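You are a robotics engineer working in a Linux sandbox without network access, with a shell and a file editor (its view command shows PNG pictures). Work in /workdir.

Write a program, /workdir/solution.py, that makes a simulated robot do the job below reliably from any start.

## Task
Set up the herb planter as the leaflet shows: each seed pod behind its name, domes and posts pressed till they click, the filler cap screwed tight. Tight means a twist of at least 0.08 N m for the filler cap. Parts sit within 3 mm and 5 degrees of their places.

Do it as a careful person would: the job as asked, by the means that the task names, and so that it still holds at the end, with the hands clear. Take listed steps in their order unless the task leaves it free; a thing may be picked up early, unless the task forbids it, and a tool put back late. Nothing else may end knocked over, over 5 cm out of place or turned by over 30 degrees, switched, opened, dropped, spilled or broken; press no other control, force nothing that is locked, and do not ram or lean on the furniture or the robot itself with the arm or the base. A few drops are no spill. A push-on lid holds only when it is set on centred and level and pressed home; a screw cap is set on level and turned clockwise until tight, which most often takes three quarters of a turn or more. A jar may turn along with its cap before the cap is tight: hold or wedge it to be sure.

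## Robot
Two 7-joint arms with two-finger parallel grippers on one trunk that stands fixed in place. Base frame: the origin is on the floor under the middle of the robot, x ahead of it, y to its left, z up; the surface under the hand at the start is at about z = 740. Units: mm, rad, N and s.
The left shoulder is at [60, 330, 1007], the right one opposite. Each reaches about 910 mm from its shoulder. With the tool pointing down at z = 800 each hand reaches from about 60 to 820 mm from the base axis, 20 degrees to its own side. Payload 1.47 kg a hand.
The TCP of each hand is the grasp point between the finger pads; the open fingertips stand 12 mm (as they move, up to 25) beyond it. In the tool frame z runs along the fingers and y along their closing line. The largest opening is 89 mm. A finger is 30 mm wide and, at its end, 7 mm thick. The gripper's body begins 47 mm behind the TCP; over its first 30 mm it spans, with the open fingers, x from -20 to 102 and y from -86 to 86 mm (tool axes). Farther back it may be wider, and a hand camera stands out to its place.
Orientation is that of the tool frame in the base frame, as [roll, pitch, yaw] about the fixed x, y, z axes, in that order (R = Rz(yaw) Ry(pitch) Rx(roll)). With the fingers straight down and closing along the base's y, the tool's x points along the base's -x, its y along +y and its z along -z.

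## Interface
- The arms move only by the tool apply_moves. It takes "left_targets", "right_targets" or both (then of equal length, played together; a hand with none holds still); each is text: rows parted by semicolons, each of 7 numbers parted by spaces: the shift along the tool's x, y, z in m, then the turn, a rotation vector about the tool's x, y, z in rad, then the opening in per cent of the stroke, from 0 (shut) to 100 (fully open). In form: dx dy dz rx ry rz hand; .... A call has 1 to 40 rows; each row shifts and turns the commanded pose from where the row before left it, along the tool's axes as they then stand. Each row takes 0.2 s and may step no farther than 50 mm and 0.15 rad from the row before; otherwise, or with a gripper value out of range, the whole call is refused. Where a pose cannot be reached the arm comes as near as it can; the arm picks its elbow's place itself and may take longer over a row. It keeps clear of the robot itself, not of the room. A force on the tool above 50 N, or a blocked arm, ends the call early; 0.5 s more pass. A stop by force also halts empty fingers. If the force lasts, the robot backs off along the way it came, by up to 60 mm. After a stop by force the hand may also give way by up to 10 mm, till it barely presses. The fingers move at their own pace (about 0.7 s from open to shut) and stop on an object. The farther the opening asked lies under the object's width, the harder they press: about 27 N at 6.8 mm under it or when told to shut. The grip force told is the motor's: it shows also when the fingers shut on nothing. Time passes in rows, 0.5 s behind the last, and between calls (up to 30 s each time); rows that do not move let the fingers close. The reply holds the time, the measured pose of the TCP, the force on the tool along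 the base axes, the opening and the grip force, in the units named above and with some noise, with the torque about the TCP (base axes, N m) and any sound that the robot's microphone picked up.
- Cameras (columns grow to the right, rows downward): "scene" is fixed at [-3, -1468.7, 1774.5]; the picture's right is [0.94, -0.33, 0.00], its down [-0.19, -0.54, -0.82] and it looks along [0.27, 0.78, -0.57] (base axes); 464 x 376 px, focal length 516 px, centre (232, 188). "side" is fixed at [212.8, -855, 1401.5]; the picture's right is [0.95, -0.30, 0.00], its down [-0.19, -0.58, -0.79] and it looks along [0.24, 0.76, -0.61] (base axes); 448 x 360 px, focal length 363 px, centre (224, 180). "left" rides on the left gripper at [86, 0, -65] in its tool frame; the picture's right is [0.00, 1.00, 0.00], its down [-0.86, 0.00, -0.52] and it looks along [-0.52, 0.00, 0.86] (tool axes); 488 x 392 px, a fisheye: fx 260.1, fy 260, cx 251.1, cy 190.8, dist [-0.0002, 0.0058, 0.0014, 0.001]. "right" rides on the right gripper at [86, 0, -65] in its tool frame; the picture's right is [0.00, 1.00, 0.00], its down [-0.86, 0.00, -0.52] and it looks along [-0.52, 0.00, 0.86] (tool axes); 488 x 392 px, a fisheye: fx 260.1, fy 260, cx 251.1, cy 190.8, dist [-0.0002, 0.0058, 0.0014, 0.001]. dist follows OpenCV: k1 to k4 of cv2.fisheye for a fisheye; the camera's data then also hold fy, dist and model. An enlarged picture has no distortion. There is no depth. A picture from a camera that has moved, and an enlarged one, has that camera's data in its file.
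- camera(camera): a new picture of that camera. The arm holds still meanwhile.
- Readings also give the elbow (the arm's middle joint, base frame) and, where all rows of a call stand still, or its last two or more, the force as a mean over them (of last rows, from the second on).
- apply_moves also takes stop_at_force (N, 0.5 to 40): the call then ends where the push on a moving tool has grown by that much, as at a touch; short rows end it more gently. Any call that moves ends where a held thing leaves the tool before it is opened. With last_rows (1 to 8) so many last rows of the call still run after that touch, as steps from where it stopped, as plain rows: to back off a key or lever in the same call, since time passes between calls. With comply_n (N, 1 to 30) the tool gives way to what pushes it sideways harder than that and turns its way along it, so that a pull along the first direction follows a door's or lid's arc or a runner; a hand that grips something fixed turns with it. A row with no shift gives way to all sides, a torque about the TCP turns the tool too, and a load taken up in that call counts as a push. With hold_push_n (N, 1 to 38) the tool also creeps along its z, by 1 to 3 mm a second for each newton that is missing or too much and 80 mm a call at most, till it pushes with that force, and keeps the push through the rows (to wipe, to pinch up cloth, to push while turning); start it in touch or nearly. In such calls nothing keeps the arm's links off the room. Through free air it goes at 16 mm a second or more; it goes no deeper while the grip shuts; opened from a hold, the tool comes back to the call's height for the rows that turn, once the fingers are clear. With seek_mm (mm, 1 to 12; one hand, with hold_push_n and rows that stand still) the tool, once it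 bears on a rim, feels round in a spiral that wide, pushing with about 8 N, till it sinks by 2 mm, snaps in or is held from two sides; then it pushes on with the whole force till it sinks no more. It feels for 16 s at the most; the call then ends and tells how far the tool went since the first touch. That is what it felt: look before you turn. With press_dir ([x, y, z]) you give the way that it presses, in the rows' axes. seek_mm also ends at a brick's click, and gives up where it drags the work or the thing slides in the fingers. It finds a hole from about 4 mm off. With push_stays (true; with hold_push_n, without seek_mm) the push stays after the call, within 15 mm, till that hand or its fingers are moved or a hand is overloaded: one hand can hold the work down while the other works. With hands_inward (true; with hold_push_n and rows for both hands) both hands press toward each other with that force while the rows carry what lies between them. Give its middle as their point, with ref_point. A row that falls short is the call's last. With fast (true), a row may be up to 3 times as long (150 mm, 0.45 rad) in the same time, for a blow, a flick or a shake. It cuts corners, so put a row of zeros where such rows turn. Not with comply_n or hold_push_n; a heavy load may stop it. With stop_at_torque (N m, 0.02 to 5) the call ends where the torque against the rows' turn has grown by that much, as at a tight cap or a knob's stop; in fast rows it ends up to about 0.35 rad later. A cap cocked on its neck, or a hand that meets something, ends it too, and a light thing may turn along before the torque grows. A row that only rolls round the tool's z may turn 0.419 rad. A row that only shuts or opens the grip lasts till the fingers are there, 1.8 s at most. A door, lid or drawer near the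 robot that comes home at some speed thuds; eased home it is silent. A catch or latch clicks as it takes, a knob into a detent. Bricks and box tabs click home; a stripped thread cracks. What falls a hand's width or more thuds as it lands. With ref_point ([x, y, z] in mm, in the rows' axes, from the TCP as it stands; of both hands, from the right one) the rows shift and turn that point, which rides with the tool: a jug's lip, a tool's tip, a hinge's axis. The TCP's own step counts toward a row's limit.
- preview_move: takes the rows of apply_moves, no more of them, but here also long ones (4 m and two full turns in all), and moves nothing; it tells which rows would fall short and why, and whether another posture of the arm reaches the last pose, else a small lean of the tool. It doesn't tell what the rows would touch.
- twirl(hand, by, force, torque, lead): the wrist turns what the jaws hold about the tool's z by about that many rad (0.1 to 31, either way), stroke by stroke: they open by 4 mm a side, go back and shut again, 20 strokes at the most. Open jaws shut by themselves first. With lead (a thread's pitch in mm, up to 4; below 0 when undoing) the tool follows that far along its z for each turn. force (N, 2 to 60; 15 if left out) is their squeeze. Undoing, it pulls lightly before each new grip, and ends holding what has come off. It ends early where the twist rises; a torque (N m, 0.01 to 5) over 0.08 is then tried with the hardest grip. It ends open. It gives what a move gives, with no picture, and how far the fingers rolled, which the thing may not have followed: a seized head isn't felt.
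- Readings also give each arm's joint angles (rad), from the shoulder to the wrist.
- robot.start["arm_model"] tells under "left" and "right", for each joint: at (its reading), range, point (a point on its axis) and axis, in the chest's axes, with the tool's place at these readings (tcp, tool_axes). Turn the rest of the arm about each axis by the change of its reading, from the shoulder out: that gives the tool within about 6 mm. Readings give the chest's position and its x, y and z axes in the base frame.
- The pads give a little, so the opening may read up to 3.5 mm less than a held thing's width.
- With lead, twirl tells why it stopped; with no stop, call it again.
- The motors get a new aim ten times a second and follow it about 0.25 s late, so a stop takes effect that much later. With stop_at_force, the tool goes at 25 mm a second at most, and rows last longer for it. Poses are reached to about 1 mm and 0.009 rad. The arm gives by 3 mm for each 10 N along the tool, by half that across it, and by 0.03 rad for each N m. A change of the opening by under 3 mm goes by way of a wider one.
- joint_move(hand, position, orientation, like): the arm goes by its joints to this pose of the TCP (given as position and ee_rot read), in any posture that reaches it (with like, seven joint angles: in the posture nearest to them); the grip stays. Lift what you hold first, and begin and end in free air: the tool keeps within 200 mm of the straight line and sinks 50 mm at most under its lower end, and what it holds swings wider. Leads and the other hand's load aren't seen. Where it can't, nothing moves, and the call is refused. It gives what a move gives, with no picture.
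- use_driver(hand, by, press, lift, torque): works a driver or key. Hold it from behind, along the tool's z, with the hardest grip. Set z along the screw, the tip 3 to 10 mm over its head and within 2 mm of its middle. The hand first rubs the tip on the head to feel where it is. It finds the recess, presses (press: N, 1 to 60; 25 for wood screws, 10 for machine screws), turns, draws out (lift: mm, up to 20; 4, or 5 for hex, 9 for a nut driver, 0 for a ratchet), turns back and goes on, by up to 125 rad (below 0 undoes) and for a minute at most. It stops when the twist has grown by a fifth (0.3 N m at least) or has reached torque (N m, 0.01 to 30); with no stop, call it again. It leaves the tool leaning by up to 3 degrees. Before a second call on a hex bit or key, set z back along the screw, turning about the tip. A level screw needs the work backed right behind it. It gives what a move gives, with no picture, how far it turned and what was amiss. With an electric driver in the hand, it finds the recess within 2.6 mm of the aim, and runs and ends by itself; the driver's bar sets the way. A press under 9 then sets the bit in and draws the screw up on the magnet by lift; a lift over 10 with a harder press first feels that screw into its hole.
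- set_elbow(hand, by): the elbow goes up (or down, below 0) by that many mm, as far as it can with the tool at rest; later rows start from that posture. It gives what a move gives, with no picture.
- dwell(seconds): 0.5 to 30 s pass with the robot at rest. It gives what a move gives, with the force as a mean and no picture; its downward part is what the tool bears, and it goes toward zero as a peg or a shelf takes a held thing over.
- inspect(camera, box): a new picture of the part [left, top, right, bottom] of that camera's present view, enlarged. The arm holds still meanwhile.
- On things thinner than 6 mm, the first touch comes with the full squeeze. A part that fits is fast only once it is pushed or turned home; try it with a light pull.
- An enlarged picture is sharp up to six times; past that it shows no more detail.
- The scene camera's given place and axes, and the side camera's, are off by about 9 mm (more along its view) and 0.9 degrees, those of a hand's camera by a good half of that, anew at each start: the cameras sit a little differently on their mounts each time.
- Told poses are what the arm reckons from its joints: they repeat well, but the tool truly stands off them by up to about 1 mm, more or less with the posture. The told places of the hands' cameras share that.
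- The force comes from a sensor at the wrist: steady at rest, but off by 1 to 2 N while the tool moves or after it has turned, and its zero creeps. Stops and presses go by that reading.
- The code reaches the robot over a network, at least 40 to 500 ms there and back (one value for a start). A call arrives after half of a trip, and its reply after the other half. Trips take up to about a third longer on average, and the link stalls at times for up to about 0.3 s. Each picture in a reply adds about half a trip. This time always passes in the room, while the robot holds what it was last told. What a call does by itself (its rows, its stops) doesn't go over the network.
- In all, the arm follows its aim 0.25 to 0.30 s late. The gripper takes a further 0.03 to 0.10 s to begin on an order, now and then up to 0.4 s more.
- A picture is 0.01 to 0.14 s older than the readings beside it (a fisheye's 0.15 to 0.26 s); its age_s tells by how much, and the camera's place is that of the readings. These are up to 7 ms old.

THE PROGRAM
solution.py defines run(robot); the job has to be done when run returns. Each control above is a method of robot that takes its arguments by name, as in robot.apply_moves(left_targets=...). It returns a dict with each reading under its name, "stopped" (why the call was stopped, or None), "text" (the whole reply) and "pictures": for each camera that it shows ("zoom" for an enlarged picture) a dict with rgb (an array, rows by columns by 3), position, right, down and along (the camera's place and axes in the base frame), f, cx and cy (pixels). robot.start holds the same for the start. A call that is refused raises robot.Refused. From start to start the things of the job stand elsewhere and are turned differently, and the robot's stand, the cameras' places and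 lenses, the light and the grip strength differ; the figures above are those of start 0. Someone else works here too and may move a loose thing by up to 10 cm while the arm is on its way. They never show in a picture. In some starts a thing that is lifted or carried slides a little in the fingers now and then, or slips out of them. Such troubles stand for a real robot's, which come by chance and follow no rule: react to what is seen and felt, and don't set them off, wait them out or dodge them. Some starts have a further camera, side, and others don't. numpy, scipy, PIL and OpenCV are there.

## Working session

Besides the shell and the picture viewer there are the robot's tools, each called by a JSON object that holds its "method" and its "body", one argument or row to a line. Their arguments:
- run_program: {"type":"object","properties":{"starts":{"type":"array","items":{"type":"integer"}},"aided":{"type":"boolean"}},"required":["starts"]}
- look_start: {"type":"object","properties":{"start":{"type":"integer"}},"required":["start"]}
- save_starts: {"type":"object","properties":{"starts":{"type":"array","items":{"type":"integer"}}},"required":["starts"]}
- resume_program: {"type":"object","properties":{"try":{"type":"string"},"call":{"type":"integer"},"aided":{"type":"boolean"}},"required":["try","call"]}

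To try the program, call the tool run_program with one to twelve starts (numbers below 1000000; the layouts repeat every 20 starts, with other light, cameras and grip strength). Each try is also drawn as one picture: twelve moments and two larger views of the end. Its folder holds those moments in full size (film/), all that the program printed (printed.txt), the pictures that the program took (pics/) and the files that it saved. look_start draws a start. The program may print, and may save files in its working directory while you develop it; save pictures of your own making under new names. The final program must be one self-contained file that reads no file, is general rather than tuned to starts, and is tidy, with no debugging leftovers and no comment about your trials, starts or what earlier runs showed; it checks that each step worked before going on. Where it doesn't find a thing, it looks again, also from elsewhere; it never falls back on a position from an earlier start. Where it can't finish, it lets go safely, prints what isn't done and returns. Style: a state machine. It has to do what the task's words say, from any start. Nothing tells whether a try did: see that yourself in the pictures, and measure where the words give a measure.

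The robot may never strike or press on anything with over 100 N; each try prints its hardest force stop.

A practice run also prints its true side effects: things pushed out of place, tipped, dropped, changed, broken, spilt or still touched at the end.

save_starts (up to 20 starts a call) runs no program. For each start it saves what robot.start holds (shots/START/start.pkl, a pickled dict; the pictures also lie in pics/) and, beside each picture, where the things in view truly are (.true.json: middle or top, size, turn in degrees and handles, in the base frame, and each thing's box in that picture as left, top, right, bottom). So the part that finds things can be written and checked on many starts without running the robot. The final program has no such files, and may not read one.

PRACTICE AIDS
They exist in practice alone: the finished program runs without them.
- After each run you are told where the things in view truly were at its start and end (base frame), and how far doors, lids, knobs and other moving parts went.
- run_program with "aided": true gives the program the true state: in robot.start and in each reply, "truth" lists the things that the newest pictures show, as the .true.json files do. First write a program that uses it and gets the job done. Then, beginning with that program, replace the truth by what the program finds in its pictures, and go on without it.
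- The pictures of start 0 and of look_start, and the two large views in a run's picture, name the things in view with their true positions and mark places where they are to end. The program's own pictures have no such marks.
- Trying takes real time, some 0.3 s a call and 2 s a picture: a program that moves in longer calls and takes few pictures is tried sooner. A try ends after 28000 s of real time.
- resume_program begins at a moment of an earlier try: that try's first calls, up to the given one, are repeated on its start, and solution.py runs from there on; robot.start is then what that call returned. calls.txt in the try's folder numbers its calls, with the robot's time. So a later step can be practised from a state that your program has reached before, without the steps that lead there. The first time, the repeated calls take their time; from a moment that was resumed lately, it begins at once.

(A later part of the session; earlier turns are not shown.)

```bash
cd /workdir/dev; head -c 28000 src/e_job.py
```

```text
# ---------------------------------------------------------------- the job

@dataclass(frozen=True)
class Kind:
    """How a kind of part is held and seated. Heights count from the part's underside."""
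    width: float        # between the fingers
    tips: float         # height of the fingertips
    hold: float         # height of the middle of the grip
    seat: float         # height of the underside above the table, once it is seated
    entry: float        # how far it sinks into or over what takes it
    drop: float = 0.0   # the last of that way, left to its weight where the fingers have no room
    clicks: bool = False
    leans: tuple = (0.0, 0.15, -0.15, 0.3, -0.3, 0.45)


CAP_KIND = Kind(33.6, 3.5, 10.0, 60.5, 10.5, leans=(0.0,))
DECK_KIND = Kind(58.0, 7.5, 12.5, 54.0, 6.0, leans=(0.0,))
POT_KIND = Kind(47.0, 35.0, 43.5, 28.0, 42.0, drop=9.0)
POD_KIND = Kind(26.7, 49.0, 56.0, 30.5, 51.0, drop=4.0)
DOME_KIND = Kind(46.8, 8.0, 18.0, 73.0, 8.5, clicks=True)
POST_KIND = Kind(16.0, 132.0, 148.0, 32.0, 28.0, clicks=True)
BAR_KIND = Kind(48.0, 4.0, 13.0, 196.0, 14.0)

SPARE = 14.0        # how much wider than a part the fingers open
HOVER = 68.0        # a lift that takes the fingers or a part over the loose parts
CAP_TORQUE = 0.13
PATIENCE = 6        # setbacks that one job may have


@dataclass(eq=False)
class Job:
    """A part and its spot: in the axes of the part of the job `base`, or else of the tank."""
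    name: str
    kind: Kind
    spot: tuple
    base: "Job" = None
    part: Thing = None


@dataclass
class Plan:
    """The hand and the part for a job; the hand's pose in the part's axes; the part's turn in the tank's axes."""
    arm: Arm
    part: Thing
    grip: np.ndarray
    turn: float
    drop: float


def list_jobs(herbs):
    deck = Job("deck", DECK_KIND, (TROUGH_X, 0))
    pots = [Job("net pot", POT_KIND, (0, y), deck) for y in SLOT_YS]
    pods = [Job(herb + " pod", POD_KIND, (0, 0), pot) for herb, pot in zip(herbs, pots)]
    domes = [Job("dome", DOME_KIND, (0, 0), pot) for pot in pots]
    posts = [Job("post", POST_KIND, (TROUGH_X, y)) for y in POST_YS]
    return [Job("filler cap", CAP_KIND, NECK), deck, *pots, *pods, *domes, *posts, Job("lamp bar", BAR_KIND, (TROUGH_X, 0))]


def grip_pose(kind, yaw, lean):
    """The hand's pose in a part's axes."""
    tips = kind.tips + (0 if kind.drop else 16 * abs(math.sin(lean)))
    return hand_pose((0, 0, kind.hold), yaw, lean) @ frame(Z * ((kind.hold - tips) / math.cos(lean) - fingertip(kind.width)))


class Planter:
    """The state machine. Each state is a method that returns the next one, or raises Trouble."""

    def __init__(self, robot):
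        self.arms = [Arm(robot, side) for side in HANDS]
        self.scene = None
        self.jobs = []
        self.plan = None
        self.views = []
        self.setbacks = 0

    def run(self):
        state = self.calibrate
        while state:
            try:
                state = state()
            except Trouble as trouble:
                print(f"{state.__name__} ({self.job.name if self.jobs else 'tank'}): {trouble}")
                self.setbacks += 1
                state = self.recover if self.setbacks <= PATIENCE else self.give_up

    @property
    def job(self):
        return self.jobs[0]

    # ---- moving and looking

    def other(self, arm):
        return next(other for other in self.arms if other is not arm)

    def obstacles(self, arm):
        other = self.other(arm)
        return surface_points((self.scene.things() if self.scene else []) + (other.things() if other.load else []))

    def go(self, arm, goal):
        """Sends a hand to a pose. The other one gets out of its way, unless it holds a part."""
        other = self.other(arm)
        if not other.load:
            other.park(self.obstacles(other))
        if arm.twisted:
            arm.park(self.obstacles(arm))
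        arm.travel(goal, self.obstacles(arm))

    def look(self, arm, point, yaw, elevation, distance):
        """A picture of a point, from a slightly different side after each setback."""
        yaw += 0.25 * math.sin(2.4 * self.setbacks)
        goal = arm.aimed(np.asarray(point, float), arm.sign * yaw, math.radians(elevation), distance)
        points = self.obstacles(arm)
        while arm.clearance(arm.within_reach(goal), STROKE, points) < 25 and goal[2, 3] < 1150:
            goal = shifted(goal, Z * 15)
        arm.opening = STROKE
        self.go(arm, goal)
        return arm.view()

    def look_aside(self, arm, tank):
        """Pictures of the table on a hand's side of the tank."""
        return [self.look(arm, (x, tank[1, 3] + arm.sign * 330, 770), yaw, 85, 380) for x, yaw in ((640, 3.14), (420, 1.57))]

    def look_on(self):
        """Pictures that the free hand takes of its end of the tank, and of what the other holds over it."""
        arm = self.other(self.plan.arm)
        point = place(self.scene.tank.pose, (TROUGH_X, arm.sign * 130, 0.5 * self.job.kind.seat + 40))
        return [self.look(arm, point, yaw, 48, 330) for yaw in (4.4, 5.4)]

    # ---- planning

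    def seat_pose(self, job, turn=0.0):
        tank = self.scene.tank
        x, y, _ = place((job.base.part if job.base else tank).pose, (*job.spot, 0))
        return frame((x, y, tank.position[2] + job.kind.seat), Z * (heading(tank.pose) + turn))

    def hand_for_seat(self, height):
        """The hand's pose that holds the part at a height above its seat."""
        return shifted(self.seat_pose(self.job, self.plan.turn), Z * height) @ inverse(self.plan.arm.load.pose)

    def height(self):
        """How far the held part is above its seat."""
        return self.plan.arm.pose[2, 3] - self.hand_for_seat(0)[2, 3]

    def ways(self, part, arm):
        """For each lean the best plan to take a part to its seat with a hand, with its merit."""
        job, kind = self.job, self.job.kind
        around_part = self.scene.points(part)
        around_seat = surface_points(thing for thing in self.scene.things(part) if kind not in (CAP_KIND, DECK_KIND)
                                     and not (kind.drop and thing is job.base.part))

        def merit(pose, points, lift):
            raised = shifted(pose, Z * lift)
            if not (arm.reaches(pose) and arm.reaches(raised)):
                return -np.inf
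            room = arm.clearance(pose, kind.width + SPARE, points)
            span, roll, _ = arm.posture(raised)
            return min(room, 12) - 8 * max(3 - room, 0) - 0.1 * max(span - 590, 0) - 0.5 * roll ** 2

        for lean in kind.leans:
            drop = kind.drop and kind.drop + 16 * abs(math.sin(lean))
            yaws = np.radians(np.arange(0, 360, 15) if part.shape.round else (90, 270))
            grips = [grip_pose(kind, yaw, lean) for yaw in yaws]
            seat = shifted(self.seat_pose(job), Z * drop)
            taking = np.array([merit(part.pose @ grip, around_part, HOVER) for grip in grips])
            if taking.max() == -np.inf:
                continue
            giving = np.array([merit(seat @ grip, around_seat, HOVER) for grip in grips])
            across = 3 * np.abs(np.sin(yaws)) * (kind is not CAP_KIND)
            rolls = [np.array([arm.posture(pose @ grip)[1] for grip in grips]) for pose in (part.pose, seat)]
            total = taking[:, None] + giving + across - 0.7 * np.abs(rolls[0][:, None] - rolls[1]) - 20 * abs(lean)
            take, give = np.unravel_index(total.argmax(), total.shape)
            if total.max() > -np.inf:
                yield total.max(), Plan(arm, part, grips[take], yaws[give] - yaws[take], drop)
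            if total.max() > 18 - 20 * abs(lean):
                return

    # ---- states: taking stock

    def calibrate(self):
        """Finds the tank, and from several sides of it how each hand's camera is mounted."""
        first = self.arms[self.setbacks % 2]
        view = self.look(first, (520, first.sign * 60, 770), 0.3, 63, 430)
        fits = [fit_outline([view], TANK, guess, on_table(guess, 14, 0.06, 10.0))
                for guess in itertools.islice(candidates([view], TANK, first.table, ()), 3)]
        if max((fit.quality for fit in fits), default=0) < 0.3:
            raise Trouble("it is not in view")
        tank, self.views = max(fits, key=lambda fit: fit.quality).pose, []
        for arm in (first, self.other(first)):
            views = [self.look(arm, place(tank, (0, arm.sign * 60, 50)), yaw, elevation, 330)
                     for yaw, elevation in ((0.35, 55), (1.57, 80), (3.14, 80), (4.71, 70))]
            mount, tank, quality = calibrate(views, arm.mount, tank)
            if quality < 0.8:
                raise Trouble("its pictures do not agree")
            arm.mount, arm.table = mount, tank[2, 3]
            self.views += views + self.look_aside(arm, tank)
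        scene = Scene(tank)
        self.scene, self.jobs = scene, list_jobs(scene.read_tags(self.views))
        return self.survey

    def scan(self):
        """Takes new pictures of the whole table with both hands."""
        tank, self.views, self.plan = self.scene.tank.pose, [], None
        for arm in sorted(self.arms, key=lambda arm: abs(arm.pose[1, 3])):
            self.views += [self.look(arm, place(tank, (x, arm.sign * 80, 30)), yaw, 80, 380)
                           for x, yaw in ((-80, 1.2), (80, 3.14))] + self.look_aside(arm, tank)
        self.scene.loose = [thing for thing in self.scene.loose if thing.shape is LEAFLET]
        self.scene.locate_tank(self.views)
        return self.survey

    def survey(self):
        """Finds the loose things."""
        scene = self.scene
        for name, shape, count in scene.missing():
            scene.search(self.views, name, shape, count)
        for stand in scene.named("stand"):
            for y in STAND_YS:
                post = Thing("post", POST, stand.pose @ frame((0, y, 4)))
                if scene.fit(self.views, post, standing(post, 2)).quality > 0.35:
                    scene.loose.append(post)
        missing = [name for name, _, _ in scene.missing()]
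        if not scene.named(self.job.name) or missing and not self.setbacks:
            raise Trouble("not found: " + ", ".join(missing))
        return self.choose

    def choose(self):
        """Picks the part, the hand and the grip that suit the next job best."""
        if not self.jobs:
            return self.finish
        rated = [way for part in self.scene.named(self.job.name) for arm in self.arms for way in self.ways(part, arm)]
        if not rated:
            raise Trouble("there is none that a hand can take to its place")
        self.plan = max(rated, key=lambda way: way[0])[1]
        return self.find

    # ---- states: one part

    def find(self):
        """Hovers over the part and measures where it stands."""
        arm, part = self.plan.arm, self.plan.part
        arm.opening = self.job.kind.width + SPARE
        self.go(arm, shifted(part.pose @ self.plan.grip, Z * HOVER))
        guide = self.scene.named("stand")[0] if part.shape is POST else part
        fit = self.scene.fit([arm.view()], guide, standing(guide, 6, 0.5))
        if fit.quality < 0.5:
            raise Trouble("it is not where it was")
        self.scene.move(guide, fit.pose)
        return self.pick

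    def pick(self):
        """Lowers the fingers round the part, shuts them and lifts it."""
        arm, part, kind = self.plan.arm, self.plan.part, self.job.kind
        goal = part.pose @ self.plan.grip
        arm.settle(shifted(goal, Z * (min(part.shape.height - kind.tips, 23) + 4)))
        if arm.slide(goal, 4, rest=1, stop_at_force=5):
            raise Trouble("the fingers met something")
        arm.grip(0)
        if not arm.holds(kind.width):
            raise Trouble(f"the fingers shut to {arm.width:.0f} mm")
        self.scene.loose.remove(part)
        arm.load = Thing(part.name, part.shape, inverse(arm.pose) @ part.pose)
        arm.load.pose[1, 3] = 0
        if stopped := arm.slide(shifted(arm.aim, Z * HOVER), 17):
            raise Trouble(stopped)
        return self.carry

    def carry(self):
        self.go(self.plan.arm, self.hand_for_seat(self.job.kind.entry + 28))
        return self.align if self.plan.part.shape.round else self.watch

    def measure_load(self, view):
        """Corrects how the part lies in the hand, where it may have slid and turned between the fingers."""
        arm, tool = self.plan.arm, view.tool
        pose = tool @ arm.load.pose
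        grip = place(pose, Z * self.job.kind.hold)
        for play in (1, 4):
            freedoms = [Freedom(tool[:3, 0], 3 * play, 1.5 * play), Freedom(tool[:3, 1], 0, 0.4),
                        Freedom(tool[:3, 2], 3 * play, play), Freedom(tool[:3, 1], 0.06 * play, 0.015 * play ** 2, grip)]
            fit = fit_outline([view], arm.load.shape, pose, freedoms)
            if fit.quality > 0.6:
                break
        if fit.quality < 0.4:
            raise Trouble("it cannot be made out between the fingers")
        arm.load.pose = inverse(tool) @ fit.pose

    def align(self):
        """Measures a small part and what takes it in one picture of the hand that holds it."""
        arm, base = self.plan.arm, self.job.base
        view = arm.view()
        self.measure_load(view)
        self.scene.follow_tank([view], arm.things()[1:])
        if base:
            fit = self.scene.fit([view], base.part, [Freedom(X, 0, 0.7), Freedom(Y, 0, 0.7)], arm.things()[1:])
            if fit.quality > 0.5:
                base.part.pose = fit.pose
        return self.approach

    def watch(self):
        """A long part hides the tank from the hand that holds it, so the other hand measures both."""
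        arm = self.plan.arm
        views = self.look_on()
        body, part = arm.things()
        self.scene.follow_tank(views, (body, part))
        across, along, up = part.pose[:3, :3].T
        middle = place(part.pose, Z * self.job.kind.hold)
        freedoms = [Freedom(across, 0, 1.5), Freedom(along, 12, 6.0), Freedom(up, 5, 3.0),
                    Freedom(across, 0.1, 0.1, middle), Freedom(up, 0, 0.006, middle)]
        fit = self.scene.fit(views, part, freedoms, [body])
        if fit.quality < 0.5:
            raise Trouble("the other hand cannot make it out")
        arm.load.pose = inverse(arm.pose) @ fit.pose
        return self.approach

    def approach(self):
        """Brings the part just over its seat."""
        kind = self.job.kind
        self.plan.arm.settle(self.hand_for_seat(kind.entry + 3), 10)
        return self.screw if kind is CAP_KIND else self.press if kind.clicks else self.lower

    def lower(self):
        self.plan.arm.slide(self.hand_for_seat(self.plan.drop or -2.5), 3, rest=1, stop_at_force=5)
        if self.height() > self.plan.drop + 3:
            raise Trouble("it caught on the way down")
        return self.release

    def press(self):
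        arm = self.plan.arm
        arm.heard = ""
        for depth, force in ((10, 25), (14, 38)):
            arm.slide(self.hand_for_seat(-depth), 1.5, rest=1, stop_at_force=force)
            if "snap" in arm.heard or "click" in arm.heard:
                return self.release
            if self.height() > 4:
                raise Trouble("it caught on the way down")
        raise Trouble("it did not click")

    def screw(self):
        arm = self.plan.arm
        arm.slide(self.hand_for_seat(-2), 1.5, rest=1, stop_at_force=4)
        if self.height() > 8:
            raise Trouble("it caught on the neck")
        for _ in range(3):
            stopped = arm.call("twirl", hand=arm.side, by=20, force=15, torque=CAP_TORQUE, lead=2.5)
            arm.track()
            if stopped and "torque asked" in stopped:
                return self.release
        raise Trouble("it does not get tight")

    def release(self):
        arm, job = self.plan.arm, self.job
        arm.grip(job.kind.width + 10)
        job.part, arm.load = Thing(job.name, arm.load.shape, self.seat_pose(job)), None
        arm.slide(shifted(arm.aim, Z * HOVER), 17, rest=2)
        return self.check

    def check(self):
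        """Looks whether the part sits in its place."""
        part = self.job.part
        fit = self.scene.fit([self.plan.arm.view()], part, [Freedom(X, 2, 0.7), Freedom(Y, 2, 0.7), Freedom(Z, 8, 5.0)])
        if fit.quality < 0.4 or fit.amounts[2] > 4:
            raise Trouble("it does not sit in its place")
        self.scene.seated.append(part)
        self.jobs.pop(0)
        self.plan, self.setbacks = None, 0
        return self.choose

    # ---- states: setbacks and the end

    def recover(self):
        """Backs the working hand off, and goes on with what it still holds or else from a new look at the table."""
        for arm in self.arms:
            arm.call("dwell", seconds=1.0)
            arm.track()
        if self.plan is None:
            return self.scan if self.scene else self.calibrate
        arm, kind = self.plan.arm, self.job.kind
        if not (arm.load and arm.holds(kind.width)):
            arm.load = None
            arm.grip(max(arm.width, kind.width) + 10)
        rise = self.scene.table + kind.seat + kind.entry + kind.hold + 45 - arm.pose[2, 3]
        if rise > 0:
            arm.slide(arm.within_reach(shifted(arm.aim, Z * rise)), 10, stop_at_force=15)
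        if not arm.load:
            return self.scan
        self.scene.locate_tank(self.look_on(), arm.things())
        return self.carry

    def give_up(self):
        print("Not done:", ", ".join(job.name for job in self.jobs) or "everything")
        return None

    def finish(self):
        for arm in self.arms:
            arm.park(self.obstacles(arm))
        print("The planter is set up.")
        return None


def run(robot):
    Planter(robot).run()
```

```bash
cd /workdir/dev; ls; cat mk.sh; cat hook.py; cat replay.py; cat show.py; cat s1.py; ls /workdir; ls /workdir/tries 2>/dev/null
```

```text
allfits.py
base.py
cal007.pkl
cal007b.pkl
calls.py
col.py
dR.pkl
geo0.py
grip.py
hook.py
ik.py
ik2.py
j.py
main.py
mk.sh
off.py
prof2.py
q.py
r1.py
r2.py
r3.py
r4.py
replay.py
s1.py
sheet.py
sheet_left0.png
sheet_left1.png
sheet_right0.png
sheet_right1.png
sheet_scene0.png
sheet_scene1.png
show.py
src
src_old1
st.py
sw.py
t1.py
t10.py
t11.py
t12.py
t2.py
t3.py
t4.py
t5.py
t6.py
t7.py
t8.py
t9.py
tankfit.py
tankfit2.py
tankfit3.py
tools.py
v.png
v2.png
x_tank.pkl
cd /workdir/dev; cat src/*.py hook.py > ../solution.py
if [ -n "$1" ]; then echo "RESUME = ('$1', $2)" >> ../solution.py; else echo "RESUME = None" >> ../solution.py; fi
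python -m py_compile ../solution.py


class _Rec:
    def __init__(self, robot, resume):
        import pickle
        self._r = robot; self.Refused = robot.Refused
        self.old = pickle.load(open('/workdir/runs/%s/log.pkl' % resume[0], 'rb'))[:resume[1] + 1] if resume else [('start', {}, robot.start)]
        self.start = self.old[0][2]; self.log = [self.old[0]]
    def __getattr__(self, name):
        def f(**k):
            if len(self.log) < len(self.old):
                n, a, r = self.old[len(self.log)]
                assert n == name, ('replay mismatch', len(self.log), n, name)
                self.log.append((n, a, r))
                if len(self.log) == len(self.old): print('--- live')
                if isinstance(r, str): raise self.Refused(r)
                return r
            try:
                r = getattr(self._r, name)(**k)
            except self.Refused as e:
                self.log.append((name, k, str(e))); raise
            self.log.append((name, k, r))
            return r
        return f

_run = run
_print = print
def run(robot):
    import pickle, time
    global print
    rec = _Rec(robot, RESUME); t = time.time()
    print = lambda *a: _print(len(rec.log) - 1, ' '.join(map(str, a))[:130])
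    try:
        _run(rec)
    finally:
        _print('real', round(time.time() - t), 'cpu', round(time.process_time()), 'calls', len(rec.log))
        pickle.dump(rec.log, open('log.pkl', 'wb'))
from tools import *
import types,os
class End(Exception): pass
def rundir(key): return sorted(glob.glob(f'/workdir/runs/*{key}*'))[-1] if not os.path.isdir(f'/workdir/runs/{key}') else f'/workdir/runs/{key}'
class Fake:
    class Refused(Exception): pass
    def __init__(s,key,upto=None):
        s.dir=rundir(key); s.log=pickle.load(open(s.dir+'/log.pkl','rb')); s.start=s.log[0][2]; s.k=0; s.upto=upto or len(s.log)-1
    def __getattr__(s,name):
        def f(**k):
            if s.k>=s.upto: raise End()
            s.k+=1; n,a,r=s.log[s.k]
            if n!=name: print('MISMATCH at',s.k,n,name); raise End()
            if isinstance(r,str): raise s.Refused(r)
            return r
        return f
def module(key,current=False):
    if current: return main
    src=open(rundir(key)+'/solution.py').read().split('class _Rec')[0]
    m=types.ModuleType('sol'); sys.modules['sol']=m; exec(compile(src,rundir(key)+'/solution.py','exec'),m.__dict__); return m
def replay(key,upto=None,current=False,patch=None):
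    m=module(key,current); R=Fake(key,upto); fits=[]; views=[]
    fo=m.fit_outline
    def spy(V,shape,guess,fr,blockers=()):
        f=fo(V,shape,guess,fr,blockers); fits.append(dict(k=R.k,views=V,shape=shape,guess=guess,fr=fr,fit=f,blockers=[m.Thing(b.name,b.shape,b.pose.copy()) for b in blockers],who=[sys._getframe(d).f_code.co_name for d in (1,2,3)])); return f
    m.fit_outline=spy; vw=m.Arm.view
    def spyv(self,*a,**k):
        v=vw(self,*a,**k); v.k=R.k; views.append(v); return v
    m.Arm.view=spyv
    P=m.Planter(R)
    if patch: patch(m,R,P)
    try: P.run()
    except End: pass
    m.fit_outline=fo; m.Arm.view=vw
    return m,R,P,fits,views
def shapename(m,sh):
    for n,v in m.__dict__.items():
        if v is sh: return n
    for n,v in m.PODS.items():
        if v is sh: return n
    return '?'
def showfit(m,F,scale=2,crop=True,view=0):
    v=F['views'][view]; f=F['fit']; sh=F['shape']
    im=cv2.resize(v.lens['rgb'],None,fx=scale,fy=scale,interpolation=cv2.INTER_CUBIC); im=np.uint8(255*(im/255.)**.7)
    e=m.Edges(v,sh.edges(place(inverse(f.pose),v.eye),3/v.focal[0]),f.pose,3,F['blockers'])
    if len(e.points)>=8:
        o,w=e.nearest(1.5)
        for p,oo,ww in zip(e.pixels,o,w): cv2.circle(im,tuple(np.int32((p+.5)*scale*4-2)),4,(0,255,0) if ww>.25 and abs(oo)<1 else (255,0,255),-1,cv2.LINE_AA,2)
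        if crop:
            lo=np.maximum(np.int32((e.pixels.min(0)-20)*scale),0); hi=np.int32((e.pixels.max(0)+20)*scale); im=im[lo[1]:hi[1],lo[0]:hi[0]].copy()
    cv2.putText(im,'%d %s %.2f'%(F['k'],F['who'][0] if F['who'][0]!='fit' else F['who'][1],f.quality),(3,14),0,.45,(255,255,0),1,cv2.LINE_AA)
    return im
def listfits(m,fits,k0=0,k1=1e9):
    for i,F in enumerate(fits):
        if k0<=F['k']<=k1: f=F['fit']; print(i,'k',F['k'],F['who'][0] if F['who'][0]!='fit' else F['who'][1],shapename(m,F['shape']),'q %.2f n %d'%(f.quality,f.count),f.amounts,f.doubts)


def zoomon(arm, point, half):
    v = View(dict(arm.robot.start['pictures'][arm.side]), arm.pose, arm.mount, arm.width)
    c = v.pixels(np.array([point], float))[0] + 0.5; h = half / np.linalg.norm(point - v.eye) * 260
    return arm.view([int(c[0] - h), int(c[1] - h), int(c[0] + h), int(c[1] + h)])

class Show(Planter):
    def run(self):
        import pickle
        self.calibrate(); self.survey(); out = []
        arm = self.arms[1]; T = self.scene.tank.pose
        for yaw, el in ((4.71, 85), (4.71, 50), (3.14, 50), (0.6, 55)):
            p = place(T, (TROUGH_X, 150, 60)); self.look(arm, p, yaw, el, 230); v = zoomon(arm, p, 50); out.append(('tank', v.lens, v.pose, T))
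        for name in ('net pot', 'dome', 'basil pod', 'filler cap', 'post', 'deck', 'lamp bar'):
            try:
                job = next(j for j in list_jobs(HERBS) if j.name == name); job.base = Job('x', job.kind, (0, 0), None, self.scene.tank); self.jobs = [job]
                self.choose(); self.find(); self.pick(); arm = self.plan.arm; w = self.other(arm); sh = arm.load.shape
                back = arm.aim
                if sh.round:
                    v = zoomon(arm, place(arm.pose @ arm.load.pose, sh.middle), 42); out.append((name + ' own', v.lens, v.pose, arm.pose @ arm.load.pose))
                up = hand_pose((470, 0, 1070), w.sign * -1.57 + 3.14 if sh.round else 3.14) if sh.round else hand_pose((400, arm.sign * 60, 1070), 3.14)
                if sh.round: up = hand_pose((470, arm.sign * 40, 1070), arm.sign * 1.57)
                for tilt_ in (0, 0.9):
                    G = frame(up[:3, 3], X * w.sign * tilt_) @ frame(-up[:3, 3]) @ up
                    if tilt_ == 0: self.go(arm, G)
                    else: arm.slide(G, rest=2)
                    P = arm.pose @ arm.load.pose
                    spots = [sh.middle] if sh.radius < 60 else [np.array([0, 0, 15.]), np.array([0, 0, 165.])] if sh is POST else [max((np.array([0, s * (sh.high[1] - 22), 8]) for s in (-1, 1)), key=lambda q: place(P, q)[0])]
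                    for q in spots:
                        p = place(P, q); w.opening = STROKE
                        w.travel(w.aimed(p, w.sign * 4.71, math.radians(3), 240), self.obstacles(w))
                        v = zoomon(w, p, 42); out.append((name, v.lens, v.pose, P))
                w.park(self.obstacles(w)); arm.slide(up); self.go(arm, back)
                arm.slide(shifted(back, -Z * HOVER), 8, stop_at_force=5); arm.grip(job.kind.width + 10); arm.load = None
                self.scene.loose.append(self.plan.part); arm.slide(back)
            except Trouble as t:
                print(name, t); break
        pickle.dump(out, open('show.pkl', 'wb'))

def run(robot):
    Show(robot).run()
from tools import *
out=pickle.load(open('/workdir/runs/015_start6/show.pkl','rb'))
SH={'tank':TANK,'net pot':POT,'dome':DOME,'basil pod':PODS['basil'],'filler cap':CAP,'post':POST,'deck':DECK,'lamp bar':BAR}
def mk(i):
    n,lens,pose,P=out[i]; v=View(lens,pose,np.eye(4),88); return n,v,SH[n.replace(' own','')],P
if __name__=='__main__':
    ims=[]
    for i in map(int,sys.argv[1:]):
        n,v,sh,P=mk(i); im=np.uint8(255*(v.lens['rgb']/255.)**.6).copy()
        e=sh.edges(place(inverse(P),v.eye),10/v.focal[0]); px=v.pixels(place(P,e[0]))
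        for p in px[v.contains(px)]: cv2.circle(im,tuple(np.int32(p*4)),3,(255,0,255),-1,cv2.LINE_AA,2)
        cv2.putText(im,'%d %s'%(i,n),(3,14),0,.5,(255,255,0),1); ims.append(im)
    print([(i,o[0]) for i,o in enumerate(out)]); save(ims,4)
__pycache__
dev
pics
runs
shots
solution.py
start0
```

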